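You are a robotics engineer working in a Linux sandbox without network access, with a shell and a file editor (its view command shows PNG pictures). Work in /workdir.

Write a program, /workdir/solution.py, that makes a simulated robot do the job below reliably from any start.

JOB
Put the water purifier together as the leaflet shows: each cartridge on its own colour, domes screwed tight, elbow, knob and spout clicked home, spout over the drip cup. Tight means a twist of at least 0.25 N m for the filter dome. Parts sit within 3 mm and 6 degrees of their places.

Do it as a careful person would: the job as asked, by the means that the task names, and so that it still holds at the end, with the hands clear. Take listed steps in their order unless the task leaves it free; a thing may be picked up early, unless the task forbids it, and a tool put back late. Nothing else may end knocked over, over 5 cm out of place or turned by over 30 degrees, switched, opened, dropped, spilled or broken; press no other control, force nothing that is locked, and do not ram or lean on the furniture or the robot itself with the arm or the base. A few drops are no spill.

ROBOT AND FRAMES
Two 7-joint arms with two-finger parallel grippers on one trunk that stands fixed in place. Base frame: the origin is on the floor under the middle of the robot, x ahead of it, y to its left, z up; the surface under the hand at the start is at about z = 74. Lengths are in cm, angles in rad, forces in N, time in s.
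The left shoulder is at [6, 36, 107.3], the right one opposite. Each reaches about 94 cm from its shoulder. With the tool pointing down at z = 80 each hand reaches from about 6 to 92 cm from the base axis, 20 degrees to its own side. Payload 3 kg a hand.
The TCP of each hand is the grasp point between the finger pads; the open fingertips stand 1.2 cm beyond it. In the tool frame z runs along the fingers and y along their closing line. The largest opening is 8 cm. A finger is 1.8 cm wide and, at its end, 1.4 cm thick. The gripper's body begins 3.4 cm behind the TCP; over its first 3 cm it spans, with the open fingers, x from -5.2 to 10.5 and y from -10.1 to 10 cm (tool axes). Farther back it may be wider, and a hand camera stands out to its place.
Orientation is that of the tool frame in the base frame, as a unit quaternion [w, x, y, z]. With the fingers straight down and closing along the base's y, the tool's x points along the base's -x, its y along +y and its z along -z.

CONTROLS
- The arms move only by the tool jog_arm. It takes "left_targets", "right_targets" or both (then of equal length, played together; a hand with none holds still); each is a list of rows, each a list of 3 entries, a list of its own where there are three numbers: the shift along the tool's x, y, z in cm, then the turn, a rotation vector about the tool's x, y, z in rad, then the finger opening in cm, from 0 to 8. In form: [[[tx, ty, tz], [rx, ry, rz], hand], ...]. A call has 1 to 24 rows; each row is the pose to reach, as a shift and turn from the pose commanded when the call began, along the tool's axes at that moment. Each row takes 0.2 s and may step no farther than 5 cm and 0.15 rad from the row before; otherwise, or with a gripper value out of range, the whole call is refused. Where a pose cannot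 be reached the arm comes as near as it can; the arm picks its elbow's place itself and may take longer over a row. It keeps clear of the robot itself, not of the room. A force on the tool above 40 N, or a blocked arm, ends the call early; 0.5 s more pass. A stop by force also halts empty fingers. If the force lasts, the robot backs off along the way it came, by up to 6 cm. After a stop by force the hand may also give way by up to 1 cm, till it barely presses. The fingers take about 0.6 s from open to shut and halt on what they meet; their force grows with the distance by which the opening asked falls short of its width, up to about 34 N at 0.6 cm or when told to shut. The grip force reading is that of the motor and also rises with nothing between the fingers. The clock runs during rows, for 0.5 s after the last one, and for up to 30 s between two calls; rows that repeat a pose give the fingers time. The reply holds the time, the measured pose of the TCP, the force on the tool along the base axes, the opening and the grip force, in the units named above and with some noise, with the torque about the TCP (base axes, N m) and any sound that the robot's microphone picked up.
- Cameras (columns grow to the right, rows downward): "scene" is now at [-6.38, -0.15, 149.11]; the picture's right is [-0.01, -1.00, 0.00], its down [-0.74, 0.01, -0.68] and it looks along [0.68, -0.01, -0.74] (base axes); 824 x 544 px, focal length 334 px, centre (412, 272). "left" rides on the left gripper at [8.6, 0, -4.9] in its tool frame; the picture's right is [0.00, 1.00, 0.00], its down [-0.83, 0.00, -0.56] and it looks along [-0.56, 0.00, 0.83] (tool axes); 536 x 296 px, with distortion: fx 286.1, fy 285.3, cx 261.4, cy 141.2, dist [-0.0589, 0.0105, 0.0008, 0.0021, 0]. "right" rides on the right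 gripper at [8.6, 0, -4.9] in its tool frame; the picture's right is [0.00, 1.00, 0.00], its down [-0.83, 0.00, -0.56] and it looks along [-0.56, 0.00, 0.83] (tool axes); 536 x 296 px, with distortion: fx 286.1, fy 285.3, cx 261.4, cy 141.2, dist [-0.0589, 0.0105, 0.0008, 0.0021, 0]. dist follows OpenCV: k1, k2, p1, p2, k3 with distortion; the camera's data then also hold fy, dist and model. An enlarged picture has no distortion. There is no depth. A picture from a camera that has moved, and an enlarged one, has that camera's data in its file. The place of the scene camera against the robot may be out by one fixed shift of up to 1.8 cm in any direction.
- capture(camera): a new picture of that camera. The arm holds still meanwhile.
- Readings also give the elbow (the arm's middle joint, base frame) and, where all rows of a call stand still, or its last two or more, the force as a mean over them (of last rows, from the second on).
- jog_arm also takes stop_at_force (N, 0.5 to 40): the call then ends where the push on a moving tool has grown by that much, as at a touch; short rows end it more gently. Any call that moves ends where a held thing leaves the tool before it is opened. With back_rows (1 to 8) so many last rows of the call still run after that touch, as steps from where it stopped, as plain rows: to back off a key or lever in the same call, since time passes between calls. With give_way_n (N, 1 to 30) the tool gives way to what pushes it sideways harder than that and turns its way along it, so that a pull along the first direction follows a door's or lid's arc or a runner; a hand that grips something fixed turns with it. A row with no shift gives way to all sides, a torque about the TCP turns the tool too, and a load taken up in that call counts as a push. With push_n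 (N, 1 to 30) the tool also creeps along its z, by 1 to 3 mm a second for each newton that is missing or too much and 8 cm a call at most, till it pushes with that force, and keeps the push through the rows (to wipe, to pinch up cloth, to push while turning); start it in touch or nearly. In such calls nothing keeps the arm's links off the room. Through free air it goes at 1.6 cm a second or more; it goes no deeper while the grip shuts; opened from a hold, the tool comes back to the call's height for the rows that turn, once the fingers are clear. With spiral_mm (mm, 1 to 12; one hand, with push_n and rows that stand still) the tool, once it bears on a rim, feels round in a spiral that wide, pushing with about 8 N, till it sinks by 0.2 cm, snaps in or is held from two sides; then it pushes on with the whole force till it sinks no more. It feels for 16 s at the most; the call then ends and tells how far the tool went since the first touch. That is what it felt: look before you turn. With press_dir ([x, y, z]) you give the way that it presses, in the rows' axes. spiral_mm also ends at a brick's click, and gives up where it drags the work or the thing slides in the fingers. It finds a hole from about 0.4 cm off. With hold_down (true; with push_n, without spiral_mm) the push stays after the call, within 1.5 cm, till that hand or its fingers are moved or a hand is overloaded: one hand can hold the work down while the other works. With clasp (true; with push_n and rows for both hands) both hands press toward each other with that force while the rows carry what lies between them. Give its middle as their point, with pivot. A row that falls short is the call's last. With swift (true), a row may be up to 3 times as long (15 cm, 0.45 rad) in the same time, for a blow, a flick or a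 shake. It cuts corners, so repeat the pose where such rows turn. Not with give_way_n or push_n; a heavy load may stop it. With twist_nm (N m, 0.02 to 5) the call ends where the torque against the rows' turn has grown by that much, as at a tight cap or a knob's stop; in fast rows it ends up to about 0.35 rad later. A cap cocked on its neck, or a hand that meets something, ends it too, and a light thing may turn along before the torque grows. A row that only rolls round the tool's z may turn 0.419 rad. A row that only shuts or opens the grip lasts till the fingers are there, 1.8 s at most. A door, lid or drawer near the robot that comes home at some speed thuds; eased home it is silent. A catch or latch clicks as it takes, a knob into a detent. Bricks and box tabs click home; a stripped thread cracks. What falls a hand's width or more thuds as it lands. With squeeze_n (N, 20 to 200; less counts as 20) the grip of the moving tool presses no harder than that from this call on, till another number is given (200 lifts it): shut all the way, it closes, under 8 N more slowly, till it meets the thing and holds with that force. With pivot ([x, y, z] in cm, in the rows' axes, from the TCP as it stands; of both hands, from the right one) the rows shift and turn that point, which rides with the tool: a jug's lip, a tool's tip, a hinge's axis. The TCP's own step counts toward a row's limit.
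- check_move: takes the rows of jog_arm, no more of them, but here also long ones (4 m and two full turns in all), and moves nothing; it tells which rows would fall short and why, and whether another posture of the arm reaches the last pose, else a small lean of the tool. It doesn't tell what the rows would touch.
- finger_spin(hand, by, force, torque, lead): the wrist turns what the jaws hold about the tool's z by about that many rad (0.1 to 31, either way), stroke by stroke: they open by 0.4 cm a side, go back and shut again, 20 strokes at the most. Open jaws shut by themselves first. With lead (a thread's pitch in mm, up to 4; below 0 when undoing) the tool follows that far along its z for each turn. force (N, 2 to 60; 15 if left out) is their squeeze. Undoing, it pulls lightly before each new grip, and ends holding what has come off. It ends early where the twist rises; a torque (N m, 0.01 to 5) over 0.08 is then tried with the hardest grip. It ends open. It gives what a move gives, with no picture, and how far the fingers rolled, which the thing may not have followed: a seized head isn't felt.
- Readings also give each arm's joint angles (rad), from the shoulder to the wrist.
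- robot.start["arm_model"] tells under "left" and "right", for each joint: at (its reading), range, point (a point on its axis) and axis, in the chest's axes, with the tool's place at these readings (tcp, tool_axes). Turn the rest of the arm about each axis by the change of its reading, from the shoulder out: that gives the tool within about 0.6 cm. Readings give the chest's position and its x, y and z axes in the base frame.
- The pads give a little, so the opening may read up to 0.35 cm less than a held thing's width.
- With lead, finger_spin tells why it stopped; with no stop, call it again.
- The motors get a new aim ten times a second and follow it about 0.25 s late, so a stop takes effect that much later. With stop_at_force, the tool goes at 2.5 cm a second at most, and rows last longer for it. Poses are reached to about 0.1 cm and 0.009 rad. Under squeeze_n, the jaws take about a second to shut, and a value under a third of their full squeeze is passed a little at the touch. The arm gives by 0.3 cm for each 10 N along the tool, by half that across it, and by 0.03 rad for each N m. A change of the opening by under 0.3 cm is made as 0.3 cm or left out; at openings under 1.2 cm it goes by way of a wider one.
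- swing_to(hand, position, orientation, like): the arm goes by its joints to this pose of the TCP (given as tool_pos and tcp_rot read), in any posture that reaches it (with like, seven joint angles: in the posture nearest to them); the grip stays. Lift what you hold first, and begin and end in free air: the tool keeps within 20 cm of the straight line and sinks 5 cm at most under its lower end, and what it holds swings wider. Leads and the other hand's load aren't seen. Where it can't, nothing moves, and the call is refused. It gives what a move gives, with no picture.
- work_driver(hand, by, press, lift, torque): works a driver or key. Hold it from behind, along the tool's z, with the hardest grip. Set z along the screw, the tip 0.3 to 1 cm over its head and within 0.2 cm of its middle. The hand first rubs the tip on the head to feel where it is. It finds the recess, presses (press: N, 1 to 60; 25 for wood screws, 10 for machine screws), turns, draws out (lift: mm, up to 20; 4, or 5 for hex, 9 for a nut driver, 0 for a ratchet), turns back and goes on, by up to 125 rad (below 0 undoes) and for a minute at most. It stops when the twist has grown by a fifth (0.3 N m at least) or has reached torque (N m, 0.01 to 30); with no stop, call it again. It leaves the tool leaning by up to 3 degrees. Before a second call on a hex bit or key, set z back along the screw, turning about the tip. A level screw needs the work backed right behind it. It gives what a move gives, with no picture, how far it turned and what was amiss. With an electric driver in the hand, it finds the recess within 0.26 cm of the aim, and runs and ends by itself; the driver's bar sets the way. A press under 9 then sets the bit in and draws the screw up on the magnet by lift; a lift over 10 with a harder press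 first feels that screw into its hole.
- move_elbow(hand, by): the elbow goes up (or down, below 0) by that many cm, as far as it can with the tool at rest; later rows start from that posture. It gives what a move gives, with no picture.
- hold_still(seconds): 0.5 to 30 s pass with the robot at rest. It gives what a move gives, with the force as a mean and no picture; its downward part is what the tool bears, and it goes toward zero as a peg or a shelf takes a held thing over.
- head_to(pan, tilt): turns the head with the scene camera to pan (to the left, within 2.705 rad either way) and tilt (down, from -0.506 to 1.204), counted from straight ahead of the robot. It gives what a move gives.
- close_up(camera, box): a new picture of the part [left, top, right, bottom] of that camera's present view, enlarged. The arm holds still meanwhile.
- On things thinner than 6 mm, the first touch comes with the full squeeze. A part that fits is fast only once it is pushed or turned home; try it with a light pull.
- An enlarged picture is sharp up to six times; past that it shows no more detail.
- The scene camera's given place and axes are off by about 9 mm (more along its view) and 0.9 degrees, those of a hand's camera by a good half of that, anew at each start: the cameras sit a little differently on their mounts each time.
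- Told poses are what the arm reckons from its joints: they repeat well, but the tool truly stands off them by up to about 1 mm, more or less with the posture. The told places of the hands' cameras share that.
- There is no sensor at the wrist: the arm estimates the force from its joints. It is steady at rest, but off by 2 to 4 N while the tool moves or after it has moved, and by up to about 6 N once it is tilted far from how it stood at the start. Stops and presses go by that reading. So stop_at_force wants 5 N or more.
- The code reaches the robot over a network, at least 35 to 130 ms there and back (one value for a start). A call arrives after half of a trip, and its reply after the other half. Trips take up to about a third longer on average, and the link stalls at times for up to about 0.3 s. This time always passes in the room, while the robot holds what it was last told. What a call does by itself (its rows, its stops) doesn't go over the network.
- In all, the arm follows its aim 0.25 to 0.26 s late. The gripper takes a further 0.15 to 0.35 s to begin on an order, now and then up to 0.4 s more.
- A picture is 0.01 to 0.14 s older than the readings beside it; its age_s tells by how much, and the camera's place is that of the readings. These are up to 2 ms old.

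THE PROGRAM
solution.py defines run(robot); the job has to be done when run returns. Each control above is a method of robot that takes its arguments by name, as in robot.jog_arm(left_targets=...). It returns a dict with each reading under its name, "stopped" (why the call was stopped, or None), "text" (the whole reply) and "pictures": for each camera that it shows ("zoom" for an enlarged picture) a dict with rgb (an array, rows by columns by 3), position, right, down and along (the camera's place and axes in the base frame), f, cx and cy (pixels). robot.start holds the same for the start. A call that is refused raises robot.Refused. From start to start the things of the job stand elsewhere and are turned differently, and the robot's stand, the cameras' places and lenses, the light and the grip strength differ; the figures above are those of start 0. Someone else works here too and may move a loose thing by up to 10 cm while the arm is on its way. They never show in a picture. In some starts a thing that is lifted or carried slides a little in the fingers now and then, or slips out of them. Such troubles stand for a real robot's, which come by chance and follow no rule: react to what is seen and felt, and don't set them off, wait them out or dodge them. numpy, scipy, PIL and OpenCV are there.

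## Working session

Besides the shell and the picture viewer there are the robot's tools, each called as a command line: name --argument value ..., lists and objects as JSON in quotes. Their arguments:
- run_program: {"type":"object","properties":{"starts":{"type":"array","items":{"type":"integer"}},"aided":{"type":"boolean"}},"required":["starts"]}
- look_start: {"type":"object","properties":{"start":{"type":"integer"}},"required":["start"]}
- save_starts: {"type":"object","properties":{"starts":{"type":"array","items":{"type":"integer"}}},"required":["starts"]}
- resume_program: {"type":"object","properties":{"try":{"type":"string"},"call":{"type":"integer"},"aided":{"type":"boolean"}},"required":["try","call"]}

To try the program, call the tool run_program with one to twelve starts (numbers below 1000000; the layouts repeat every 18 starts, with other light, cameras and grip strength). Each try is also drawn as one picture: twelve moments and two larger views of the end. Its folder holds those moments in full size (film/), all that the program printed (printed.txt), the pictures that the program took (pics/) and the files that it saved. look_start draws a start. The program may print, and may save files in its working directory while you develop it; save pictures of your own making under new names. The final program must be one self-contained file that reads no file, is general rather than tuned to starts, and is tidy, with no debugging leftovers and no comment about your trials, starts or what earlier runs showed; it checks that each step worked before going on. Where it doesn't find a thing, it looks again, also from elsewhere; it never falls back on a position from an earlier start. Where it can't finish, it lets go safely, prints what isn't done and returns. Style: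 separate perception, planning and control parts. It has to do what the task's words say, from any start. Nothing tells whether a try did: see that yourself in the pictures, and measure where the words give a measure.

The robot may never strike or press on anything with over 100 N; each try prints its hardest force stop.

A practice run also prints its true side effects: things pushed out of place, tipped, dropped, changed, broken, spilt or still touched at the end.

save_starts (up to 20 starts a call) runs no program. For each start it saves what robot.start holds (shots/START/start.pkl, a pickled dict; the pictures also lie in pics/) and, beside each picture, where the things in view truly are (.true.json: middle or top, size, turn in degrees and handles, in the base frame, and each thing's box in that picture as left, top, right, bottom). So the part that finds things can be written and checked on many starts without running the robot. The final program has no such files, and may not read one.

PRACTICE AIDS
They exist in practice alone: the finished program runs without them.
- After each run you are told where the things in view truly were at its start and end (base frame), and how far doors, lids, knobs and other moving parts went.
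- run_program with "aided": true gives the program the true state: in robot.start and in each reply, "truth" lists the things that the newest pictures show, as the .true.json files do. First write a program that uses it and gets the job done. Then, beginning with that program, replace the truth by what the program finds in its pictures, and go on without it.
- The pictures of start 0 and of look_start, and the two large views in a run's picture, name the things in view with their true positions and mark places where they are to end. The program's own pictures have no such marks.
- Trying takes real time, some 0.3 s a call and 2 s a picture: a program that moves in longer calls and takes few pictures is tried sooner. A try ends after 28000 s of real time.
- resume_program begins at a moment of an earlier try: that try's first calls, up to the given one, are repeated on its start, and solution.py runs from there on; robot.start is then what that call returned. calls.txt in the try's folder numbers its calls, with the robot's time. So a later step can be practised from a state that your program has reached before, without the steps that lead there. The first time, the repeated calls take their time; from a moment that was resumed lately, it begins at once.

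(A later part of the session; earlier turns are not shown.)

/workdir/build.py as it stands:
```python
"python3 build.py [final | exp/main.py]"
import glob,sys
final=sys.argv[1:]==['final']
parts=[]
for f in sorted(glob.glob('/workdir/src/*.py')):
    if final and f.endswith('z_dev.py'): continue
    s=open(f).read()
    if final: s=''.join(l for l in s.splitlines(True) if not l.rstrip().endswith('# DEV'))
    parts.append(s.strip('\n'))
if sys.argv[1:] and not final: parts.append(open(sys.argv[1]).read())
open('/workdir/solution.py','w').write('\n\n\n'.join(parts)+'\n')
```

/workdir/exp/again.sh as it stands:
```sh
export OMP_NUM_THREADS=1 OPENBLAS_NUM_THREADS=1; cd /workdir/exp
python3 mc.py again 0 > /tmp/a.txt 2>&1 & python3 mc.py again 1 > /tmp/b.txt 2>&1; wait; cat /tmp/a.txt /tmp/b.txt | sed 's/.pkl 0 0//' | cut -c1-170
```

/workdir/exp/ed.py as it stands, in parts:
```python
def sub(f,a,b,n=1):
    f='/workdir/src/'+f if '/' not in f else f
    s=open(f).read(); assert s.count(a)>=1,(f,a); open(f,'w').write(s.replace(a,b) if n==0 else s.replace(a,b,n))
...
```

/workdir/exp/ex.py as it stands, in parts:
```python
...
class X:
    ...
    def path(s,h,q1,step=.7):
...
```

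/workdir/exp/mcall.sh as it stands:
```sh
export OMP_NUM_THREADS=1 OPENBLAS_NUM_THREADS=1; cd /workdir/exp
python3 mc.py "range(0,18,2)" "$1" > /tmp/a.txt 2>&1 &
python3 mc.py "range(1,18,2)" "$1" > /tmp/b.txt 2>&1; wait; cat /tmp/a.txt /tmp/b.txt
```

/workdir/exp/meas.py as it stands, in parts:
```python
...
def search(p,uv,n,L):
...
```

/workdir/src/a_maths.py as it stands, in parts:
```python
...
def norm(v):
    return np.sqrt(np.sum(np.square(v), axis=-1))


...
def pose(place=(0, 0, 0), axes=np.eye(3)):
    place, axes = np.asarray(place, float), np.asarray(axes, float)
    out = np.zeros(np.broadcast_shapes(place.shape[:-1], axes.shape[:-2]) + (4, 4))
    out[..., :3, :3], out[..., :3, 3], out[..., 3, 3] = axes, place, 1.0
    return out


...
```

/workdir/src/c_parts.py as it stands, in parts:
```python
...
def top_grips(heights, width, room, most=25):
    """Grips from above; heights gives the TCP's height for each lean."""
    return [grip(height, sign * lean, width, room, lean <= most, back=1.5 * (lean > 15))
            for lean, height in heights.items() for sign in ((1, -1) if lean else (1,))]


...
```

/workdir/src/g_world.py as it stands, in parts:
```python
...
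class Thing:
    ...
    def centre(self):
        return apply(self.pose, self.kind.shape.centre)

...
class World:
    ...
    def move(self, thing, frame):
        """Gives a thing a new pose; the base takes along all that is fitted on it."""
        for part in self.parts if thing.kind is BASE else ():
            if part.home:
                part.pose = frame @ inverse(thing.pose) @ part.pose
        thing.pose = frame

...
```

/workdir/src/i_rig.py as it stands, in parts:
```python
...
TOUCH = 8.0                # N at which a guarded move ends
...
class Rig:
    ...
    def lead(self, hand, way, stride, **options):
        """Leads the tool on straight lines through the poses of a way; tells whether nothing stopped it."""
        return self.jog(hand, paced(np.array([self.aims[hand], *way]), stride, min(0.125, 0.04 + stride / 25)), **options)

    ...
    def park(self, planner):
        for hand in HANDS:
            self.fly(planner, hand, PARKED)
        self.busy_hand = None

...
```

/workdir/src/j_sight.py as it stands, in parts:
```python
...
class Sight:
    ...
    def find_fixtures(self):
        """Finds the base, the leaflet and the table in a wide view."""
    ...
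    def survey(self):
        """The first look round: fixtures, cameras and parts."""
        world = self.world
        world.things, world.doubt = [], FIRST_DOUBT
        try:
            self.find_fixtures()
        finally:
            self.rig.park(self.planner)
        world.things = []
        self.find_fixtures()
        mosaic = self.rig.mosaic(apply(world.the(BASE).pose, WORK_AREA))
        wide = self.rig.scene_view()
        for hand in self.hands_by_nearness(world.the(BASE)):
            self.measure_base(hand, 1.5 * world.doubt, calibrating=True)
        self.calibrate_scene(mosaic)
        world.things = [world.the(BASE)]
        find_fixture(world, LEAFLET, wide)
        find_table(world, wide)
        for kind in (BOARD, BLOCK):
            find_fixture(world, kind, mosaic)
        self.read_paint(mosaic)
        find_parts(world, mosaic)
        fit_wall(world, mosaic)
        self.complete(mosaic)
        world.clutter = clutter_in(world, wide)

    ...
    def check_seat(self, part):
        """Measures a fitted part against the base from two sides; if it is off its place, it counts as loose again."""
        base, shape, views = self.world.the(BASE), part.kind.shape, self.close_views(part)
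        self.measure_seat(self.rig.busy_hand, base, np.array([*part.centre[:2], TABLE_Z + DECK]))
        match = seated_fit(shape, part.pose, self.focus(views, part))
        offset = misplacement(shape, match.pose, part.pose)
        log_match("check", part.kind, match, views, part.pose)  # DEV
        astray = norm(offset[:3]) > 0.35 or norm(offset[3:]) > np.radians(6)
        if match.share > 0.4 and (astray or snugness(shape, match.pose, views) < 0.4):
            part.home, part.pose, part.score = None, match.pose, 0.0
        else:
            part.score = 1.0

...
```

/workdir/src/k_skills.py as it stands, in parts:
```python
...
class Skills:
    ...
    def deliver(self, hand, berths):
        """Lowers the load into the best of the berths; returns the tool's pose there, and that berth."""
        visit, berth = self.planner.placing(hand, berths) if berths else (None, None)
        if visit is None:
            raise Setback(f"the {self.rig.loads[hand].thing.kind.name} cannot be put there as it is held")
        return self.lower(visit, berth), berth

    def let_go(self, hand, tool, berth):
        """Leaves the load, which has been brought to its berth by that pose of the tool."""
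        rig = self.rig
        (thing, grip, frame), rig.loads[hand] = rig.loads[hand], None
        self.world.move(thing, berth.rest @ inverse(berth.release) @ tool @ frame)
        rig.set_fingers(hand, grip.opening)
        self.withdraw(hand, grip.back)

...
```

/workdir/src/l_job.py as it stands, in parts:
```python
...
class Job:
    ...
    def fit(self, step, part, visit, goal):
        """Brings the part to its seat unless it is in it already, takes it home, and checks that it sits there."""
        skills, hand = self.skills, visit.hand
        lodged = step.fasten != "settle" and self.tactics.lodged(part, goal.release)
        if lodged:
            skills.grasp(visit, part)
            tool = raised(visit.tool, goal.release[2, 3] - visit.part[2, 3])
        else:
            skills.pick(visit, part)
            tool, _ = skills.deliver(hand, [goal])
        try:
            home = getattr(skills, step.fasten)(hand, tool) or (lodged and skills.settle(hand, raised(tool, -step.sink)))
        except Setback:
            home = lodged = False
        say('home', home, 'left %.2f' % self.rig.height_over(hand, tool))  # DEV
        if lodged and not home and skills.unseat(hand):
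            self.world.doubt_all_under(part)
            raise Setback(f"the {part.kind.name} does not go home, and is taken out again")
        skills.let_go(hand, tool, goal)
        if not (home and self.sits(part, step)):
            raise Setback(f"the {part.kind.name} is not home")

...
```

```bash
cd /workdir && ls runs/035_start83; sed -n 255,275p src/c_parts.py; grep -n "def top_grips" -A22 src/c_parts.py; for r in 035_start72 035_start76 035_start87; do n=$(grep -n "check.*drip grid" runs/$r/log.txt | head -1 | cut -d: -f1); grep "PLAN drip grid" runs/$r/log.txt | tail -1; sed -n $((n-11)),$((n))p runs/$r/log.txt | cut -c1-170; done
```

```text
calls.txt
end.pkl
film
film.png
log.txt
m
pics
printed.txt
solution.py
v
world.pkl
               squeeze=200, usual=3, flops={62: 1, 72: 1, 140: 2})
DOME = Kind("filter dome", dome_shape(), [tilted(0), tilted(90.3), tilted(180)],
            top_grips({0: 11.1, 20: 11.1}, 5.4, 2.0, most=0) + side_grips(10.9, (35, 45, 60), 5.4, 2.0)
            + side_grips(6.0, (65, 90, 115, 130), 5.0, 2.2, cost=0.5) + side_grips(1.2, (135,), 5.6, 2.0, cost=0.5)
            + side_grips(10.9, (75, 90, 115), 5.4, 1.6, cost=1.5) + side_grips(1.0, (65, 90, 115), 5.6, 1.6, cost=1.5)
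            + side_grips(3.5, (90,), 5.0, 1.6, cost=1.0) + side_grips(8.3, (90,), 5.0, 1.6, cost=1.0)
            + shallow_grips({0.9: 5.6, 3.0: 5.0, 8.7: 5.0, 11.2: 5.4}),
            squeeze=200, usual=2)
KNOB = Kind("knob", knob_shape(), [tilted(0), tilted(90), tilted(180)],
            top_grips({0: 1.45, 12: 1.6, 25: 1.7, 45: 1.7}, 2.9, 1.6) + rim_grips((90, 180), 0.75, 2.9)
            + lying_grips(tilted(90), (0, 0, 0.98), EZ, 1.95, 0.5), squeeze=200, flops={20: 0, 35: 0, 110: 1})
ELBOW = Kind("hose elbow", elbow_shape(), ELBOW_RESTS, elbow_grips(), squeeze=200, usual=2, plug=True)
CUP = Kind("drip cup", cup_shape(), [tilted(0), tilted(90), tilted(180)],
           top_grips({0: 1.95, 12: 2.1, 25: 2.2, 45: 1.7}, 5.4, 1.6) + rim_grips((90, 180), 0.65, 5.4),
           flops={25: 0, 45: 0, 95: 1})
GRID = Kind("drip grid", grid_shape(), [tilted(0), tilted(151)],
            top_grips({0: 2.25, 12: 2.4, 25: 2.5, 45: 2.55}, 1.2, 1.8) + rim_grips((151,), 0.75, 5.4),
            squeeze=200, flops={62: 0, 74: 0})
SPOUT = Kind("spout", spout_shape(), SPOUT_RESTS, spout_grips(), squeeze=200, usual=2, plug=True)
BARE_METAL = (GRID, SPOUT)                # they have no colour of their own to be told by
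KIT = [*CARTRIDGES.values(), *[DOME] * 3, *[RING] * 3, ELBOW, *[STOPPER] * 3, KNOB, CUP, GRID, SPOUT]
139:def top_grips(heights, width, room, most=25):
140-    """Grips from above; heights gives the TCP's height for each lean."""
141-    return [grip(height, sign * lean, width, room, lean <= most, back=1.5 * (lean > 15))
142-            for lean, height in heights.items() for sign in ((1, -1) if lean else (1,))]
143-
144-
145-def side_grips(height, leans, width, room, **rest):
146-    return [grip(height, sign * lean, width, room, **rest) for lean in leans for sign in (1, -1)]
147-
148-
149-def shallow_grips(widths):
150-    """Grips with the very fingertips on a lying cylinder, for a hand that has to tip away from a wall."""
151-    return [each for height, width in widths.items()
152-            for each in side_grips(height, (70, 90, 110), width, 1.1, out=0.75, back=3.0, cost=2.5)]
153-
154-
155-def lying_grips(rest, point, across, width, height):
156-    """Grips from above, only for moving a part that lies so: across a point of it, with the TCP that high over it."""
157-    side = unit((rest[:3, :3] @ across) * (1, 1, 0))
158-    place = inverse(rest) @ pose(apply(rest, np.array(point, float)), np.column_stack([np.cross(side, EZ), side, EZ]))
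159-    grips = [grip(height + 0.008 * abs(lean), lean, width, 1.3, cost=1.5, bearing=bearing)
160-             for bearing in (0, 180) for lean in (0, -22, 25, 45)]
161-    return [each._replace(frame=place @ each.frame) for each in grips]
2955 PLAN drip grid | drip grid 2.0 right grip 2 lean 12 carry goal clock 1345.0
2984     jog_a r 1  [68.29, -10.76, 82.01] F [0.3, -1.1, 0.5] w 1.04 
2986     jog_a r 1  [68.39, -10.89, 82.02] F [0.0, -0.2, 0.2] w 1.04 
2993     jog_a r 9 {'stop_at_force': 8.0} [68.36, -10.87, 80.41] F [-0.9, -0.5, 3.3] w 1.04 
2993 left -0.02 [-0.   -0.03]
2993 home True left -0.02
2999     jog_a r 2  [68.36, -10.86, 80.3] F [-0.4, -0.1, 1.3] w 2.95 
3000     jog_a r 3  [68.35, -10.84, 81.79] F [0.1, -0.6, -0.4] w 2.95 
3003     jog_a r 6  [68.32, -10.82, 94.56] F [-0.2, -0.4, -0.1] w 2.95 
3004     jog_a r 1  [66.04, -12.02, 94.54] F [-0.2, -1.3, 1.2] w 2.95 
3009     jog_a r 11  [68.37, -16.68, 94.5] F [-0.1, 0.1, -0.1] w 2.95 
3010 seat #317 purifier base 0.34 sh0.25 sn0.89 e8698989 [73.16, -6.02, 77.1] tilt 0 moved [0.05, -0.0, 0.0, 0.0, 0.0, -0.01]
3010 check #317 drip grid 0.72 sh1.00 sn0.82 e9889996 [68.42, -10.84, 79.05] tilt 0 moved [0.0, -0.03, -0.03, 0.01, 0.24, -0.08]
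3402 PLAN drip grid | drip grid 3.9 right grip 2 lean 13 carry goal clock 1544.6
3442 seat #351 drip cup 0.37 sh0.69 sn0.83 e7807683 [56.79, -30.39, 77.7] tilt 0 moved [0.03, -0.05, -0.0, 0.0, 0.0, 0.0]
3443     jog_a r 1  [56.71, -30.44, 81.95] F [0.7, -0.7, 1.3] w 1.07 
3448     jog_a r 9 {'stop_at_force': 8.0} [56.75, -30.38, 80.37] F [0.4, -1.5, 4.4] w 1.07 
3448 left -0.02 [ 0.02 -0.02]
3448 home True left -0.02
3459     jog_a r 2  [56.74, -30.39, 80.31] F [-0.4, -0.3, 3.9] w 2.98 
3464     jog_a r 3  [56.75, -30.37, 81.81] F [1.2, -0.2, 0.4] w 2.98 
3466     jog_a r 6  [56.65, -30.31, 94.52] F [2.4, -2.8, 0.8] w 2.98 
3468     jog_a r 1  [54.09, -30.27, 94.45] F [0.4, -1.0, 0.7] w 2.98 
3472     jog_a r 13  [56.82, -29.02, 94.52] F [1.6, -1.3, 1.3] w 2.98 
3473 seat #354 purifier base 0.29 sh0.21 sn0.72 e8699978 [62.6, -27.19, 77.1] tilt 0 moved [0.01, -0.01, -0.0, -0.0, 0.0, -0.03]
3473 check #354 drip grid 0.69 sh1.00 sn0.71 e7989897 [56.76, -30.57, 79.06] tilt 0 moved [-0.03, -0.17, -0.01, 0.07, 0.17, -0.37]
3113 PLAN drip grid | drip grid 5.0 right grip 2 lean 12 carry goal clock 1392.7
3162 seat #320 drip cup 0.42 sh0.78 sn0.78 e6886592 [51.9, -28.67, 77.7] tilt 0 moved [0.06, 0.04, -0.0, 0.0, 0.0, -0.0]
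3164     jog_a r 1  [51.91, -28.67, 82.0] F [-0.4, -0.7, -0.8] w 1.08 
3170     jog_a r 9 {'stop_at_force': 8.0} [51.83, -28.63, 80.34] F [-0.8, -0.1, 0.5] w 1.08 
3170 left -0.06 [-0.02  0.06]
3170 home True left -0.06
3182     jog_a r 2  [51.82, -28.64, 80.3] F [-0.7, -0.2, -0.2] w 2.96 
3187     jog_a r 3  [51.83, -28.62, 81.81] F [-0.4, -0.9, -2.3] w 2.96 
3189     jog_a r 6  [51.86, -28.73, 94.54] F [-0.2, -0.7, -2.0] w 2.96 
3191     jog_a r 1  [49.61, -27.24, 94.54] F [-0.4, -1.8, -1.3] w 2.96 
3196     jog_a r 10  [52.04, -22.82, 94.41] F [-1.5, -0.9, -0.1] w 2.96 
3197 seat #323 purifier base 0.25 sh0.19 sn0.80 e6609969 [57.6, -25.31, 77.1] tilt 0 moved [0.04, 0.02, -0.0, 0.0, -0.0, -0.02]
3198 check #323 drip grid 0.71 sh1.00 sn0.76 e9988996 [51.93, -28.43, 79.05] tilt 1 moved [-0.01, 0.22, -0.03, 0.36, 0.39, 0.51]
```

```bash
cd /workdir && cat src/i_rig.py
```

```text
# ======================================================================================
# Control: the robot's moves, grips and pictures
# ======================================================================================

# Lengths of a row in cm.
BRISK, CAREFUL, CREEPING = 4.0, 1.3, 0.1
TOUCH = 8.0                # N at which a guarded move ends
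GIVE = 0.05                # cm by which the arm may give for each N
PICTURE_SIZES = {"scene": np.array([824, 544]), "left": np.array([536, 296]), "right": np.array([536, 296])}


class Rig:
    """The robot, with what it last reported."""

    def __init__(self, robot):
        self.robot, self.readings = robot, robot.start
        chest = pose(self.readings["chest position"], np.transpose(self.readings["chest axes"]))
        self.arms = {hand: Arm(self.readings["arm_model"][hand], chest, inward) for hand, inward in zip(HANDS, (-EY, EY))}
        self.cameras = {"scene": Camera(1.2, 0.02), "left": Camera(), "right": Camera()}
        self.openings, self.loads = dict.fromkeys(HANDS, 8.0), dict.fromkeys(HANDS)
        self.aims = {hand: self.tool(hand) for hand in HANDS}      # the poses commanded, as far as they are known
        self.busy_hand, self.heard = None, ""

    # ---- Readings ----

    def posture(self, hand):
        return np.array(self.readings[f"{hand}_joint angles"], float)

    def tool(self, hand):
        return pose(self.readings[f"{hand}_tool_pos"],
                    Rotation.from_quat(np.roll(self.readings[f"{hand}_tcp_rot"], -1)).as_matrix())

    def width(self, hand):
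        return self.readings[f"{hand}_width"]

    def twist(self, hand):
        """The torque with which a right-hand thread under the tool resists being tightened."""
        return self.readings[f"{hand}_moment"][2]

    def roll_from(self, hand, tool):
        return turn_vector((inverse(tool) @ self.tool(hand))[:3, :3])[2]

    def holds(self, hand, grip):
        """Whether the fingers stand as far apart as they do on the part."""
        return max(grip.width - 0.75, 0.15) < self.width(hand) < grip.width + 0.5

    # ---- Moves ----

    def call(self, name, **arguments):
        """Calls a control; tells whether it ran to its end."""
        try:
            self.readings = getattr(self.robot, name)(**arguments)
        except self.robot.Refused as refusal:
            raise Setback(f"{name} was refused: {refusal}") from None
        self.heard += self.readings["text"]
        if "hand" in arguments:
            self.aims[arguments["hand"]] = self.tool(arguments["hand"])
        log_call(name, arguments, self.readings)  # DEV
        return not self.readings["stopped"]

    def jog(self, hand, tools, **options):
        """Leads the tool through the poses, a row each; tells whether it got to the last."""
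        for start in range(0, len(tools), 22):
            some = tools[start:start + 22]
            rows = [[step[:3, 3].round(5).tolist(), turn_vector(step[:3, :3]).round(5).tolist(), float(self.openings[hand])]
                    for step in inverse(self.aims[hand]) @ some]
            arrived = self.call("jog_arm", **{f"{hand}_targets": rows}, **options)
            near, pressing = self.miss(hand, some[-1]) < 0.2, "stop_at_force" in options
            self.aims[hand] = blend(some[-1], self.tool(hand), [0.4 * near if arrived and (near or pressing) else 1])[0]
            if not arrived:
                return False
        return True

    def lead(self, hand, way, stride, **options):
        """Leads the tool on straight lines through the poses of a way; tells whether nothing stopped it."""
        return self.jog(hand, paced(np.array([self.aims[hand], *way]), stride, min(0.125, 0.04 + stride / 25)), **options)

    def miss(self, hand, tool):
        errors = pose_errors(tool, self.tool(hand))
        return max(100 * norm(errors[:3]), 10 * norm(errors[3:]))

    def move(self, hand, way, stride):
        """Leads the tool along a way on which it should meet nothing."""
        if not self.lead(hand, way, stride) or self.miss(hand, way[-1]) > 0.8:
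            raise Setback(f"the {hand} hand did not get where it should ({self.readings['stopped']})")
        self.check_load(hand)

    def trim(self, hand, tool):
        """Brings the tool exactly to a pose nearby."""
        for near in (0.06, 0.1):
            if self.miss(hand, tool) > near:
                self.move(hand, [tool], 0.6)

    def height_over(self, hand, tool):
        return self.tool(hand)[2, 3] - tool[2, 3]

    def feel(self, hand, tool, force=TOUCH, stride=0.2):
        """Lowers the tool to a pose unless it meets so much force; returns how high above that pose it ends."""
        self.lead(hand, [tool], stride, stop_at_force=force)
        return self.height_over(hand, tool)

    def press(self, hand, tool, force):
        """Pushes down toward a pose with that force, and eases off again."""
        self.feel(hand, raised(tool, -force * GIVE), force, CREEPING)
        slack = self.height_over(hand, self.aims[hand])
        if slack > 0.1:
            self.lead(hand, [raised(self.aims[hand], slack)], 0.4)

    def rub(self, hand, tool, force, **options):
        """Leads the tool to a pose while it bears down with that force."""
        self.lead(hand, [tool], 0.4, push_n=force, press_dir=(-self.aims[hand][2, :3]).tolist(), **options)

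    def roll(self, hand, angle, lead=0.0, **options):
        """Rolls the tool about its z, going along it by the lead for each radian; tells whether nothing stopped it."""
        angles = np.linspace(0, angle, int(abs(angle) / (0.2 if lead else 0.38)) + 2)[1:]
        return self.jog(hand, self.aims[hand] @ pose(np.outer(lead * angles, EZ)) @ spin(angles), **options)

    def swing(self, hand, route):
        """Goes along the postures by the joints, in legs short enough to keep to them."""
        longest, last = 4 if self.loads[hand] else 9, 0
        leg = longest
        while last < len(route) - 1:
            ahead = min(last + leg, len(route) - 1)
            tool = self.arms[hand].tool(route[ahead])
            try:
                arrived = self.call("swing_to", hand=hand, position=tool[:3, 3].tolist(), like=route[ahead].tolist(),
                                    orientation=np.roll(Rotation.from_matrix(tool[:3, :3]).as_quat(), 1).tolist())
            except Setback:
                if leg == 1:
                    raise
                leg //= 2
                continue
            if not arrived:
                raise Setback(f"a swing was stopped: {self.readings['stopped']}")
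            self.check_load(hand)
            last, leg = ahead, longest

    def travel(self, planner, hand, goal, will_do=None):
        """Takes the hand through the air to a posture, or to another with the same pose of the tool that will do."""
        if hand != self.busy_hand:
            resting, self.busy_hand = self.busy_hand, hand
            if resting:
                self.fly(planner, resting, PARKED)
        self.fly(planner, hand, goal, will_do)

    def fly(self, planner, hand, goal, will_do=None):
        if np.abs(self.posture(hand) - goal).max() < 0.02:
            return
        tools = planner.glide(hand, planner.route(hand, goal))
        if tools is not None:
            if not self.jog(hand, tools):
                raise Setback(f"the {hand} hand was stopped on its way: {self.readings['stopped']}")
            self.check_load(hand)
            there = self.miss(hand, tools[-1]) < 1.0
            if there and (will_do(self.posture(hand)) if will_do else np.abs(self.posture(hand) - goal).max() < 0.45):
                return
        self.swing(hand, planner.route(hand, goal))

    def park(self, planner):
        for hand in HANDS:
            self.fly(planner, hand, PARKED)
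        self.busy_hand = None

    # ---- Fingers ----

    def set_fingers(self, hand, opening, **options):
        self.openings[hand] = opening
        self.jog(hand, np.array([self.aims[hand]] * 2), **options)

    def check_load(self, hand):
        load = self.loads[hand]
        if load and not self.openings[hand] and not self.holds(hand, load.grip):
            raise Setback(f"the {load.thing.kind.name} slipped out of the fingers")

    # ---- Pictures ----

    def body_in_view_of(self, camera):
        return [solid for hand in HANDS for solid in (finger_solids(self.tool(hand), self.width(hand)) if hand == camera
                                                      else self.arms[hand].body(self.posture(hand), self.width(hand)))]

    def enlarged(self, camera, middle, size):
        """A picture of a part of the camera's view, kept inside its frame."""
        whole = PICTURE_SIZES[camera]
        size = whole * np.clip(np.max(size / whole), 1 / 6, 1)
        corner = np.clip(middle - size / 2, 0, whole - size)
        return self.robot.close_up(camera=camera, box=[int(edge) for edge in (*corner, *(corner + size))])["pictures"]["zoom"]

    def hand_view(self, hand, points=None, border=1.5):
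        """What the hand's camera shows of the points and a border round them, or of everything."""
        middle, size = PICTURE_SIZES[hand] / 2, PICTURE_SIZES[hand]
        if points is not None:
            lens = self.robot.start["pictures"][hand]
            local = apply(inverse(self.tool(hand) @ CAMERA_MOUNT), points)
            scales = lens["f"] / np.maximum(local[:, 2:], 3.0)
            pixels = np.clip(local[:, :2] * scales + (lens["cx"], lens["cy"]), 0, size)
            low, high = (pixels - border * scales).min(0), (pixels + border * scales).max(0)
            middle, size = (low + high) / 2, high - low
        picture = self.enlarged(hand, middle, size)
        log_picture(picture, hand, self)  # DEV
        return View(picture, self.cameras[hand], self.body_in_view_of(hand))

    def scene_view(self):
        return View(self.robot.capture(camera="scene")["pictures"]["scene"], self.cameras["scene"],
                    self.body_in_view_of("scene"))

    def mosaic(self, points):
        """The scene camera's view of the points, joined from enlarged pictures."""
        whole = self.robot.capture(camera="scene")["pictures"]["scene"]
        pixels = np.clip(View(whole, self.cameras["scene"]).project(points)[0], 0, PICTURE_SIZES["scene"])
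        low, high, size = pixels.min(0), pixels.max(0), PICTURE_SIZES["scene"] / 4
        columns, rows = (np.linspace(low[i] + size[i] / 2, high[i] - size[i] / 2,
                                     max(int(np.ceil((high[i] - low[i] - 10) / (size[i] - 10))), 1)) for i in (0, 1))
        tiles = [self.enlarged("scene", np.array([column, row]), size) for row in rows for column in columns]
        picture = stitched(whole, tiles)
        log_picture(picture, "scene", self)  # DEV
        return View(picture, self.cameras["scene"], self.body_in_view_of("scene"))
```

```bash
cd /workdir && cp -r src exp/old/src_ctx10 && cat > /tmp/e.py <<'EOF'
import sys; sys.path.insert(0,'/workdir/exp')
from ed import *
sub('j_sight.py','''        try:
            self.find_fixtures()
        finally:
            self.rig.park(self.planner)
''','''        with suppress(Setback):
            self.find_fixtures()
        self.rig.park(self.planner)
''')
sub('c_parts.py','top_grips({0: 2.25, 12: 2.4, 25: 2.5, 45: 2.55}, 1.2, 1.8)','top_grips({0: 2.45, 12: 2.62, 25: 2.7, 45: 2.55}, 1.2, 1.8)')
sub('k_skills.py','''    def let_go(self, hand, tool, berth):''','''    def centre(self, hand, tool, berth):
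        """Shifts the load, and with it a seat that has play, to the middle of the berth; returns the tool's pose there."""
        shift = pose((berth.release - tool @ self.rig.loads[hand].frame)[:3, 3] * (1, 1, 0))
        self.rig.lead(hand, [shift @ tool], 0.2, stop_at_force=TOUCH)
        self.world.move(berth.seat, shift @ berth.seat.pose)
        return shift @ tool

    def let_go(self, hand, tool, berth):''')
sub('l_job.py','''            tool, _ = skills.deliver(hand, [goal])
''','''            tool, _ = skills.deliver(hand, [goal])
            if step.seat:
                tool = skills.centre(hand, tool, goal)
''')
EOF
python3 /tmp/e.py; head -22 src/a_maths.py; grep -n "def move" -A14 src/g_world.py
```

```text
import copy
import functools
import itertools
from collections import Counter, namedtuple

import cv2
import numpy as np
from scipy.spatial.transform import Rotation

# ======================================================================================
# Geometry helpers (lengths in cm, angles in rad, poses as 4 x 4 matrices)
# ======================================================================================

EX, EY, EZ = np.eye(3)
TABLE_Z = 74.0
HANDS = ("left", "right")


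def norm(v):
    return np.sqrt(np.sum(np.square(v), axis=-1))


72:    def move(self, thing, frame):
73-        """Gives a thing a new pose; the base takes along all that is fitted on it."""
74-        for part in self.parts if thing.kind is BASE else ():
75-            if part.home:
76-                part.pose = frame @ inverse(thing.pose) @ part.pose
77-        thing.pose = frame
78-
79-    def solids(self, *without):
80-        return [solid for thing in self.things if thing not in without for solid in thing.solids]
81-
82-    def obstacles(self, *without):
83-        """All that the robot has to keep clear of, but the table top."""
84-        return self.solids(*without) + self.walls + self.clutter
85-
86-    def tall_obstacles(self):
```

```bash
cd /workdir && sed -i 's/^from collections import Counter, namedtuple/from collections import Counter, namedtuple\nfrom contextlib import suppress/' src/a_maths.py && grep -h " check #" runs/03[45]_start*/log.txt | python3 -c "
import sys,re,numpy as np
R=[]
for l in sys.stdin:
    m=re.search(r'check #\d+ (.*?) ([\d.]+) sh([\d.]+) sn([\d.]+).*moved (\[.*\])',l); o=np.array(eval(m[5])); R.append((np.linalg.norm(o[:3]),m[1],m[3],m[4],o.tolist()))
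print(len(R))
for r in sorted(R)[-12:]: print('%.2f'%r[0],*r[1:])
print(sorted((r[3],r[1]) for r in R)[:8])
"; python3 build.py && time bash exp/mcall.sh "[0]" | cut -c1-200 | tail -30
```

```text
133
0.14 white cartridge 1.00 0.72 [-0.1, -0.07, 0.07, 0.22, -0.34, -0.0]
0.14 white cartridge 1.00 0.80 [-0.09, -0.09, 0.06, 0.08, -0.37, 0.0]
0.14 spout 1.00 0.84 [-0.1, -0.08, -0.06, 0.41, 0.01, -1.71]
0.15 sealing ring 0.64 0.89 [0.01, 0.14, -0.05, 0.25, 0.33, 0.0]
0.15 hose elbow 1.00 0.88 [0.02, -0.02, -0.15, -0.08, 0.03, 0.33]
0.16 sealing ring 0.66 0.77 [-0.1, 0.03, -0.12, 0.0, -1.08, 0.01]
0.17 sealing ring 0.71 0.81 [-0.06, 0.14, -0.07, -0.65, 0.05, -0.0]
0.17 drip grid 1.00 0.71 [-0.03, -0.17, -0.01, 0.07, 0.17, -0.37]
0.18 stopper 1.00 0.82 [0.01, 0.04, -0.18, 0.49, -0.25, 0.0]
0.22 drip grid 1.00 0.76 [-0.01, 0.22, -0.03, 0.36, 0.39, 0.51]
0.26 drip grid 1.00 0.66 [-0.13, -0.22, 0.03, -0.21, 0.09, -0.56]
0.36 drip grid 1.00 0.87 [-0.03, -0.35, -0.07, -0.01, 0.31, -1.32]
[('0.59', 'knob'), ('0.59', 'stopper'), ('0.62', 'white cartridge'), ('0.63', 'filter dome'), ('0.65', 'filter dome'), ('0.65', 'filter dome'), ('0.65', 'hose elbow'), ('0.66', 'drip grid')]
0 0 35s max6 25m opper:[ dome]r0Tr2 knob:[ grid]r12TDRAG61/4r25
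2 0 56s max8 25m knob:DRAG15/1r5
4 0 42s max8 28m  dome:[p cup]r11T~34r30Tr45Tr0
6 0 24s max4 21m 
8 0 40s max7 27m  ring:[opper]l0T[ base]HAUL3.0[ dome]l19T[ dome]l44T[p cup]r25Tl0
10 0 50s max9 26m 
12 0 50s max7 26m opper:[ dome]r0Tr19 knob:[p cup]r0Tr26
14 0 65s max7 27m 
16 0 48s max8 26m elbow:DRAG0/3l1Tl52Hl0
1 0 41s max6 27m 
3 0 47s max12 25m  ring:[elbow]l5Tl0
5 0 38s max6 24m 
7 0 54s max9 25m  ring:[elbow]r4Tr0
9 0 47s max10 25m  ring:[elbow]r26Tr0 opper:[ dome]r30TDRAG15/8r2
11 0 18s max3 22m 
13 0 37s max7 25m 
15 0 26s max5 25m  dome:~34~55r30Tr30Tr0 elbow:[spout]l34Hl0Tl52Hl0
17 0 52s max8 28m 
real	6m49.179s
user	12m41.517s
sys	0m0.808s
```

```bash
cd /workdir && sed -i 's/astray = norm(offset\[:3\]) > 0.35 or/astray = norm(offset[:3]) > 0.3 or/' src/j_sight.py && python3 build.py && python3 -c "import solution"
```

```text
(no output)
```

run_program --starts '[91,92,93,97,98]' --aided true

```text
start 91: the program ran to its end; ended at 2057 s after 1284 calls; force stops 0; side effects: none; picture: runs/036_start91/film.png
truly, at the start (base frame, cm): purifier base middle [52.2, -32.4, 77.1], turned -102.0 degrees; sealing ring middle [34.6, -16.5, 75.7], turned -102.0 degrees; sediment cartridge middle [38.4, 1.9, 78.2], turned -177.0 degrees; cartridge stopper middle [23.4, -31.2, 75.3], turned 167.0 degrees; sealing ring middle [33.0, -23.9, 75.7], turned -102.0 degrees; carbon cartridge middle [32.4, -7.2, 78.2], turned 146.0 degrees; cartridge stopper middle [38.5, -30.9, 75.3], turned 67.0 degrees; sealing ring middle [31.4, -31.2, 75.7], turned -102.0 degrees; mineral cartridge middle [41.3, -9.6, 78.2], turned -113.0 degrees; drip cup middle [37.4, -65.7, 74.9], turned -29.0 degrees; filter dome middle [48.8, -68.4, 76.7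], turned -121.0 degrees; filter dome middle [39.6, -56.6, 76.7], turned -170.0 degrees; filter dome middle [57.4, -60.1, 76.7], turned -95.0 degrees; hose elbow middle [59.9, 3.1, 75.0], turned 61.0 degrees; curved spout middle [71.6, -2.4, 75.3], turned 173.0 degrees; tap knob middle [22.3, -37.2, 75.0], turned 178.0 degrees
truly, at the end (base frame, cm): purifier base middle [52.2, -32.5, 77.1], turned -102.0 degrees; sediment cartridge middle [58.6, -23.7, 82.8], turned 129.0 degrees; carbon cartridge middle [56.7, -33.4, 82.8], turned 106.0 degrees; sealing ring middle [54.6, -43.1, 77.0], turned 123.0 degrees; mineral cartridge middle [54.6, -43.2, 82.8], turned -98.0 degrees; drip cup middle [46.2, -35.3, 77.7], turned 78.0 degrees; drip grid middle [20.2, -61.2, 75.1], turned -70.0 degrees; filter dome middle [54.6, -43.2, 83.5], turned 173.0 degrees; filter dome middle [58.7, -23.6, 83.5], turned 180.0 degrees; filter dome middle [56.7, -33.4, 83.5], turned -178.0 degrees; hose elbow middle [49.6, -19.3, 79.3], turned -101.0 degrees; curved spout middle [71.6, -2.4, 75.3], turned 173.0 degrees; tap knob middle [48.0, -27.0, 78.2], turned -27.0 degrees
Setback: the drip grid is not where it was.
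Setback: the drip grid is not where it was.
Setback: the drip grid is not where it was.
Setback: the drip grid is not where it was.
Setback: the drip grid is not where it was.
Setback: the right arm cannot come down from where it is.
Setback: the right arm cannot come down from where it is.
Setback: the right arm cannot come down from where it is.
Setback: the right arm cannot come down from where it is.
Setback: the right arm cannot come down from where it is.
Not fitted: drip grid, spout.
4117 s, cpu 357, 518 MB pics 417

start 92: the program ran to its end; ended at 1451 s after 991 calls; force stops 0; side effects: none; picture: runs/036_start92/film.png
truly, at the start (base frame, cm): purifier base middle [67.0, -18.6, 77.1], turned -94.0 degrees; sealing ring middle [51.6, -3.9, 75.7], turned -97.0 degrees; sediment cartridge middle [53.0, 14.5, 78.2], turned -60.0 degrees; cartridge stopper middle [43.1, -4.1, 75.3], turned 176.0 degrees; sealing ring middle [50.8, -11.4, 75.7], turned -97.0 degrees; carbon cartridge middle [55.4, 6.6, 78.2], turned -165.0 degrees; cartridge stopper middle [40.9, -41.4, 75.3], turned -132.0 degrees; sealing ring middle [49.9, -18.8, 75.7], turned -97.0 degrees; mineral cartridge middle [67.2, 14.5, 78.2], turned -165.0 degrees; cartridge stopper middle [54.2, -25.7, 75.3], turned -98.0 degrees; drip cup middle [61.2, -53.1, 74.9], turned 4.0 degrees; drip grid middle [38.5, -50.4, 75.1], turned -1.0 degrees; filter dome middle [47.2, -52.4, 76.7], turned -125.0 degrees; filter dome middle [65.2, -43.5, 76.7], turned -118.0 degrees; filter dome middle [78.6, -44.4, 76.7], turned -165.0 degrees; hose elbow middle [43.4, 6.3, 75.0], turned -107.0 degrees
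truly, at the end (base frame, cm): purifier base middle [67.0, -18.7, 77.1], turned -94.0 degrees; sealing ring middle [71.5, -19.0, 77.0], turned -144.0 degrees; sediment cartridge middle [72.3, -9.1, 82.8], turned -80.0 degrees; cartridge stopper middle [71.6, -19.0, 87.4], turned 5.0 degrees; sealing ring middle [70.8, -29.1, 77.0], turned -128.0 degrees; carbon cartridge middle [71.5, -19.0, 82.8], turned -167.0 degrees; sealing ring middle [72.4, -9.0, 77.0], turned -29.0 degrees; mineral cartridge middle [70.8, -29.0, 82.8], turned 144.0 degrees; cartridge stopper middle [72.3, -9.1, 87.4], turned 31.0 degrees; drip cup middle [61.5, -22.2, 77.7], turned 47.0 degrees; drip grid middle [61.5, -22.3, 79.1], turned 101.0 degrees; filter dome middle [71.6, -19.0, 83.5], turned -102.0 degrees; filter dome middle [72.4, -9.0, 83.5], turned 180.0 degrees; filter dome middle [70.9, -29.0, 83.5], turned -158.0 degrees; hose elbow middle [62.8, -5.9, 79.3], turned -94.0 degrees; curved spout middle [61.1, -26.7, 83.2], turned -93.0 degrees
Setback: the filter dome is not where it was.
The purifier is put together.
3314 s, cpu 184, 377 MB pics 340

start 93: the program ran to its end; ended at 1659 s after 1106 calls; force stops 0; side effects: none; picture: runs/036_start93/film.png
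truly, at the start (base frame, cm): purifier base middle [56.2, -10.0, 77.1], turned -85.0 degrees; sealing ring middle [37.6, 2.2, 75.7], turned -82.0 degrees; sediment cartridge middle [39.6, 18.6, 78.2], turned -139.0 degrees; cartridge stopper middle [31.2, -2.4, 75.3], turned -151.0 degrees; sealing ring middle [38.7, -5.2, 75.7], turned -82.0 degrees; carbon cartridge middle [53.6, 26.5, 78.2], turned -126.0 degrees; cartridge stopper middle [35.1, -28.7, 75.3], turned 131.0 degrees; sealing ring middle [39.8, -12.7, 75.7], turned -82.0 degrees; mineral cartridge middle [34.1, 12.1, 78.2], turned -5.0 degrees; cartridge stopper middle [61.7, -31.0, 75.3], turned -37.0 degrees; drip cup middle [56.4, -43.2, 74.9], turned 56.0 degrees; drip grid middle [45.9, -43.8, 75.1], turned -17.0 degrees; filter dome middle [54.5, -34.6, 80.2], turned -88.0 degrees; filter dome middle [65.5, -41.5, 76.7], turned 12.0 degrees; filter dome middle [73.9, -33.8, 76.7], turned -2.0 degrees; hose elbow middle [70.2, -9.1, 75.0], turned -74.0 degrees
truly, at the end (base frame, cm): purifier base middle [56.3, -10.0, 77.1], turned -85.0 degrees; sediment cartridge middle [60.0, 0.3, 82.8], turned -173.0 degrees; carbon cartridge middle [60.8, -9.8, 82.8], turned -120.0 degrees; mineral cartridge middle [61.6, -19.7, 82.8], turned -73.0 degrees; drip cup middle [51.4, -14.4, 77.7], turned 164.0 degrees; drip grid middle [51.4, -14.5, 79.1], turned 80.0 degrees; filter dome middle [60.1, 0.3, 83.5], turned -87.0 degrees; filter dome middle [61.6, -19.6, 83.5], turned 59.0 degrees; filter dome middle [60.8, -9.7, 83.5], turned -24.0 degrees; hose elbow middle [50.1, 1.9, 79.3], turned -86.0 degrees; curved spout middle [51.8, -18.9, 83.2], turned -86.0 degrees; tap knob middle [50.7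, -5.9, 78.2], turned -59.0 degrees
Setback: the left hand was stopped on its way: stopped in row 15 (left hand): the held thing left the tool; the commanded pose is now the measured one.
Setback: the right hand did not get where it should (stopped in row 4 (right hand): the held thing left the tool; the commanded pose is now the measured one).
Setback: the right hand was stopped on its way: stopped in row 18 (right hand): the held thing left the tool; the commanded pose is now the measured one.
Setback: the left hand did not get where it should (stopped in row 6 (left hand): the held thing left the tool; the commanded pose is now the measured one).
Setback: the left hand did not get where it should (stopped in row 8 (left hand): the held thing left the tool; the commanded pose is now the measured one).
The purifier is put together.
3584 s, cpu 271, 450 MB pics 367

start 97: the program ran to its end; ended at 1199 s after 830 calls; force stops 2, the hardest at 53 N; side effects: none; picture: runs/036_start97/film.png
truly, at the start (base frame, cm): purifier base middle [57.2, -22.7, 77.1], turned -96.0 degrees; sealing ring middle [42.5, -7.5, 75.7], turned -99.0 degrees; sediment cartridge middle [55.6, 1.6, 78.2], turned -40.0 degrees; cartridge stopper middle [46.7, 2.2, 75.3], turned 136.0 degrees; sealing ring middle [41.4, -14.9, 75.7], turned -99.0 degrees; carbon cartridge middle [52.4, 17.0, 78.2], turned 57.0 degrees; cartridge stopper middle [31.3, -43.4, 75.3], turned 35.0 degrees; sealing ring middle [40.2, -22.4, 75.7], turned -99.0 degrees; mineral cartridge middle [58.3, 9.0, 78.2], turned 171.0 degrees; cartridge stopper middle [32.6, -20.1, 75.3], turned 74.0 degrees; drip cup middle [60.2, -58.0, 74.9], turned 26.0 degrees; drip grid middle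 [33.6, -53.3, 75.1], turned 112.0 degrees; filter dome middle [48.4, -53.4, 76.7], turned 88.0 degrees; filter dome middle [53.7, -46.0, 76.7], turned 84.0 degrees; filter dome middle [77.3, -50.6, 76.7], turned 72.0 degrees; hose elbow middle [71.6, -21.3, 75.0], turned -94.0 degrees
truly, at the end (base frame, cm): purifier base middle [57.2, -22.7, 77.1], turned -96.0 degrees; sealing ring middle [62.9, -13.3, 77.0], turned -121.0 degrees; sediment cartridge middle [62.8, -13.3, 82.8], turned -63.0 degrees; cartridge stopper middle [62.8, -13.3, 87.4], turned 100.0 degrees; sealing ring middle [61.7, -23.1, 77.0], turned -133.0 degrees; carbon cartridge middle [71.6, -29.7, 75.8], turned -151.0 degrees; cartridge stopper middle [31.3, -43.4, 75.3], turned 35.0 degrees; sealing ring middle [60.6, -33.2, 77.0], turned -144.0 degrees; mineral cartridge middle [60.6, -33.2, 82.8], turned 107.0 degrees; cartridge stopper middle [69.4, -25.7, 75.8], turned -152.0 degrees; drip cup middle [60.2, -58.0, 74.9], turned 26.0 degrees; drip grid middle [33.6, -53.3, 75.1], turned 112.0 degrees; filter dome middle [48.4, -53.4, 76.7], turned 88.0 degrees; filter dome middle [53.7, -46.0, 76.7], turned 84.0 degrees; filter dome middle [77.3, -50.6, 76.7], turned 72.0 degrees; hose elbow middle [42.8, 11.1, 75.0], turned -45.0 degrees
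Setback: the right hand did not get where it should (stopped in row 4 (right hand): the held thing left the tool; the commanded pose is now the measured one).
Setback: the stopper does not go in.
Setback: the left hand was stopped on its way: stopped in row 13 (left hand): the held thing left the tool; the commanded pose is now the measured one.
Setback: the black cartridge is not where it was.
Setback: the black cartridge does not go in.
Setback: the black cartridge is not home.
Setback: no black cartridge can be taken to its place.
Setback: no black cartridge can be taken to its place.
Setback: no black cartridge can be taken to its place.
Not fitted: black cartridge, stopper, stopper, filter dome, filter dome, filter dome, knob, hose elbow, drip cup, drip grid, spout.
2461 s, cpu 183, 470 MB pics 297

start 98: the program ran to its end; ended at 1502 s after 1019 calls; force stops 0; side effects: none; picture: runs/036_start98/film.png
truly, at the start (base frame, cm): purifier base middle [73.2, 3.8, 77.1], turned -76.0 degrees; sealing ring middle [51.0, 12.5, 75.7], turned -76.0 degrees; sediment cartridge middle [61.5, 22.4, 78.2], turned 112.0 degrees; cartridge stopper middle [56.3, -9.2, 76.1], turned -76.0 degrees; sealing ring middle [52.8, 5.2, 75.7], turned -76.0 degrees; carbon cartridge middle [53.3, 25.8, 78.2], turned -19.0 degrees; cartridge stopper middle [61.7, -8.0, 75.3], turned -166.0 degrees; sealing ring middle [54.5, -2.1, 75.7], turned -76.0 degrees; mineral cartridge middle [51.8, 36.9, 78.2], turned -67.0 degrees; cartridge stopper middle [72.5, -29.5, 75.3], turned 68.0 degrees; drip cup middle [89.6, -14.9, 74.9], turned 38.0 degrees; drip grid middle [60.7, -33.9, 75.1], turned -59.0 degrees; filter dome middle [68.6, -19.3, 80.2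], turned -88.0 degrees; filter dome middle [78.0, -18.2, 80.2], turned -84.0 degrees; filter dome middle [82.3, -29.1, 76.7], turned 144.0 degrees; hose elbow middle [45.1, 19.8, 75.0], turned 86.0 degrees
truly, at the end (base frame, cm): purifier base middle [70.9, 3.0, 77.1], turned -79.0 degrees; sealing ring middle [75.3, 3.9, 77.0], turned -88.0 degrees; sediment cartridge middle [73.4, 13.7, 82.8], turned 79.0 degrees; sealing ring middle [77.3, -5.9, 77.0], turned -94.0 degrees; carbon cartridge middle [75.3, 3.8, 82.8], turned -68.0 degrees; mineral cartridge middle [77.2, -6.0, 82.8], turned -179.0 degrees; drip cup middle [66.4, -1.9, 77.7], turned -32.0 degrees; drip grid middle [66.5, -2.0, 79.1], turned 41.0 degrees; filter dome middle [75.4, 3.9, 83.5], turned -52.0 degrees; filter dome middle [73.5, 13.7, 83.5], turned 61.0 degrees; filter dome middle [77.3, -5.9, 83.5], turned 74.0 degrees; hose elbow middle [63.4, 14.2, 79.3], turned -79.0 degrees; curved spout middle [67.4, -6.3, 83.2], turned -80.0 degrees; tap knob middle [64.9, 6.4, 78.2], turned 74.0 degrees
The purifier is put together.
3249 s, cpu 185, 424 MB pics 364
```

```bash
cd /workdir; grep -n "PLAN\|SETBACK\|drip grid" runs/036_start91/log.txt | grep -v "glance" | cut -c1-170 | awk 'NR<=8 || /grid|SETBACK/' | head -60
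```

```text
53: 177 find #33 drip grid 0.42 sh1.00 sn0.35 e4446797 [62.26, -47.27, 76.43] tilt 36 
57: 194 find #33 drip grid 0.43 sh1.00 sn0.26 e6445797 [63.9, -39.7, 76.6] tilt 34 
68: 261 inspect #39 drip grid 0.24 sh1.00 sn0.51 e2425278 [64.76, -39.59, 76.85] tilt 79 
71: 263 find #39 drip grid 0.46 sh1.00 sn0.29 e7445797 [64.15, -38.52, 76.59] tilt 34 
74: 264 find #39 drip grid 0.44 sh1.00 sn0.28 e7444897 [64.08, -38.53, 76.61] tilt 34 
79: 275 inspect #41 drip grid 0.17 sh1.00 sn0.27 e2222278 [64.67, -38.48, 77.47] tilt 69 
82: 276 find #41 drip grid 0.43 sh1.00 sn0.31 e5354797 [62.0, -47.76, 76.59] tilt 35 
85: 276 find #41 drip grid 0.48 sh1.00 sn0.32 e7464797 [62.0, -47.92, 76.7] tilt 35 
90: 285 inspect #43 drip grid 0.39 sh0.76 sn0.41 e5443697 [64.34, -50.3, 75.33] tilt 146 
93: 285 find #43 drip grid 0.44 sh1.00 sn0.35 e7454697 [67.54, -21.7, 76.56] tilt 31 
96: 286 find #43 drip grid 0.45 sh1.00 sn0.26 e7454697 [67.57, -21.63, 76.54] tilt 32 
101: 296 inspect #45 drip grid 0.26 sh1.00 sn0.24 e2425278 [68.19, -21.62, 76.28] tilt 61 
106: 308 find #47 drip grid 0.42 sh1.00 sn0.29 e6346697 [65.04, -32.75, 76.55] tilt 37 
108: 308 find #47 drip grid 0.51 sh1.00 sn0.79 e7448897 [63.44, -41.78, 77.27] tilt 44 
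122: 341 inspect #52 drip grid 0.31 sh1.00 sn0.33 e4235497 [64.34, -41.86, 77.55] tilt 66 
123: 343 watch 53 drip grid 0.18
124: 343 SETBACK the drip grid is not where it was
153: 380 inspect #56 drip grid 0.27 sh1.00 sn0.35 e3144497 [64.05, -42.14, 77.64] tilt 61 
154: 384 find #56 drip grid 0.45 sh1.00 sn0.40 e5735498 [62.0, -50.27, 75.21] tilt 147 
155: 384 find #56 drip grid 0.52 sh1.00 sn0.49 e6647698 [62.05, -50.05, 75.17] tilt 143 
158: 403 inspect #58 drip grid 0.36 sh1.00 sn0.36 e4717489 [62.11, -49.97, 76.01] tilt 110 
159: 404 watch 59 drip grid 0.19
160: 404 SETBACK the drip grid is not where it was
187: 439 inspect #62 drip grid 0.36 sh0.71 sn0.30 e5343598 [64.13, -50.51, 75.25] tilt 150 
188: 443 find #62 drip grid 0.40 sh1.00 sn0.42 e6543497 [56.3, -22.52, 79.6] tilt 121 
189: 443 find #62 drip grid 0.41 sh1.00 sn0.42 e6554597 [56.3, -22.52, 79.62] tilt 121 
192: 454 inspect #64 drip grid 0.28 sh0.94 sn0.29 e2334296 [57.85, -24.09, 78.63] tilt 31 
193: 459 find #64 drip grid 0.41 sh1.00 sn0.37 e5645298 [63.72, -41.75, 75.23] tilt 148 
194: 459 find #64 drip grid 0.41 sh1.00 sn0.34 e5546398 [63.76, -41.73, 75.22] tilt 148 
197: 472 inspect #66 drip grid 0.20 sh0.76 sn0.23 e2133198 [65.63, -42.7, 75.24] tilt 151 
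198: 476 find #66 drip grid 0.41 sh0.74 sn0.42 e4476696 [64.26, -50.42, 75.24] tilt 153 
199: 477 find #66 drip grid 0.45 sh0.69 sn0.47 e5578596 [64.82, -50.36, 75.24] tilt 150 
203: 489 inspect #68 drip grid 0.42 sh0.75 sn0.43 e6555596 [64.58, -50.51, 75.1] tilt 149 
204: 494 find #68 drip grid 0.50 sh1.00 sn0.53 e6646598 [62.86, -47.1, 75.01] tilt 143 
546:1397 watch 208 drip grid 0.24
1052:3514 inspect #345 drip grid 0.18 sh0.50 sn0.35 e1113298 [64.66, -48.8, 75.07] tilt 2 
1053:3515 watch 346 drip grid 0.12
1054:3515 SETBACK the drip grid is not where it was
1081:3543 inspect #349 drip grid 0.34 sh0.68 sn0.38 e4463397 [64.94, -47.69, 75.3] tilt 135 
1082:3547 find #349 drip grid 0.41 sh0.89 sn0.36 e6636398 [68.32, -20.99, 75.22] tilt 149 
1083:3547 find #349 drip grid 0.42 sh0.90 sn0.35 e6736298 [68.38, -20.74, 75.23] tilt 149 
1088:3561 inspect #351 drip grid 0.38 sh0.74 sn0.39 e3456597 [70.77, -22.35, 75.47] tilt 126 
1089:3565 find #351 drip grid 0.43 sh0.85 sn0.46 e5547498 [63.62, -42.36, 75.23] tilt 148 
1090:3565 find #351 drip grid 0.41 sh1.00 sn0.32 e3647299 [69.04, -16.74, 75.23] tilt 147 
1093:3574 inspect #353 drip grid 0.24 sh0.84 sn0.22 e3142398 [70.6, -17.81, 75.24] tilt 150 
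1094:3578 find #353 drip grid 0.49 sh0.85 sn0.55 e7548598 [63.49, -42.44, 75.35] tilt 142 
1095:3578 find #353 drip grid 0.50 sh0.85 sn0.55 e7538698 [63.6, -42.5, 75.23] tilt 142 
1098:3588 inspect #355 drip grid 0.16 sh0.57 sn0.35 e0213199 [65.56, -42.71, 75.07] tilt 2 
1099:3591 find #355 drip grid 0.33 sh0.82 sn0.36 e3763298 [66.16, -32.52, 75.23] tilt 151 
1100:3591 find #355 drip grid 0.34 sh0.72 sn0.27 e2439499 [61.81, -52.76, 75.23] tilt 151 
1101:3592 find #355 drip grid 0.33 sh0.71 sn0.34 e2554499 [61.85, -52.86, 75.23] tilt 151 
1104:3602 inspect #357 drip grid 0.26 sh0.66 sn0.27 e1143597 [64.0, -52.44, 75.24] tilt 150 
1105:3606 find #357 drip grid 0.34 sh0.80 sn0.32 e3753298 [66.2, -32.66, 75.23] tilt 151 
1106:3606 find #357 drip grid 0.34 sh0.80 sn0.27 e3954298 [66.21, -32.81, 75.24] tilt 152 
1107:3607 find #357 drip grid 0.33 sh0.82 sn0.32 e3653298 [66.15, -32.54, 75.25] tilt 151 
1110:3616 inspect #359 drip grid 0.41 sh0.79 sn0.33 e4454797 [67.94, -33.99, 75.73] tilt 138 
1111:3620 find #359 drip grid 0.52 sh0.81 sn0.84 e8558897 [63.81, -41.98, 76.86] tilt 44 
1114:3634 inspect #361 drip grid 0.31 sh1.00 sn0.38 e5234488 [64.38, -41.79, 77.37] tilt 73 
1115:3635 watch 362 drip grid 0.10
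1116:3635 SETBACK the drip grid is not where it was
```

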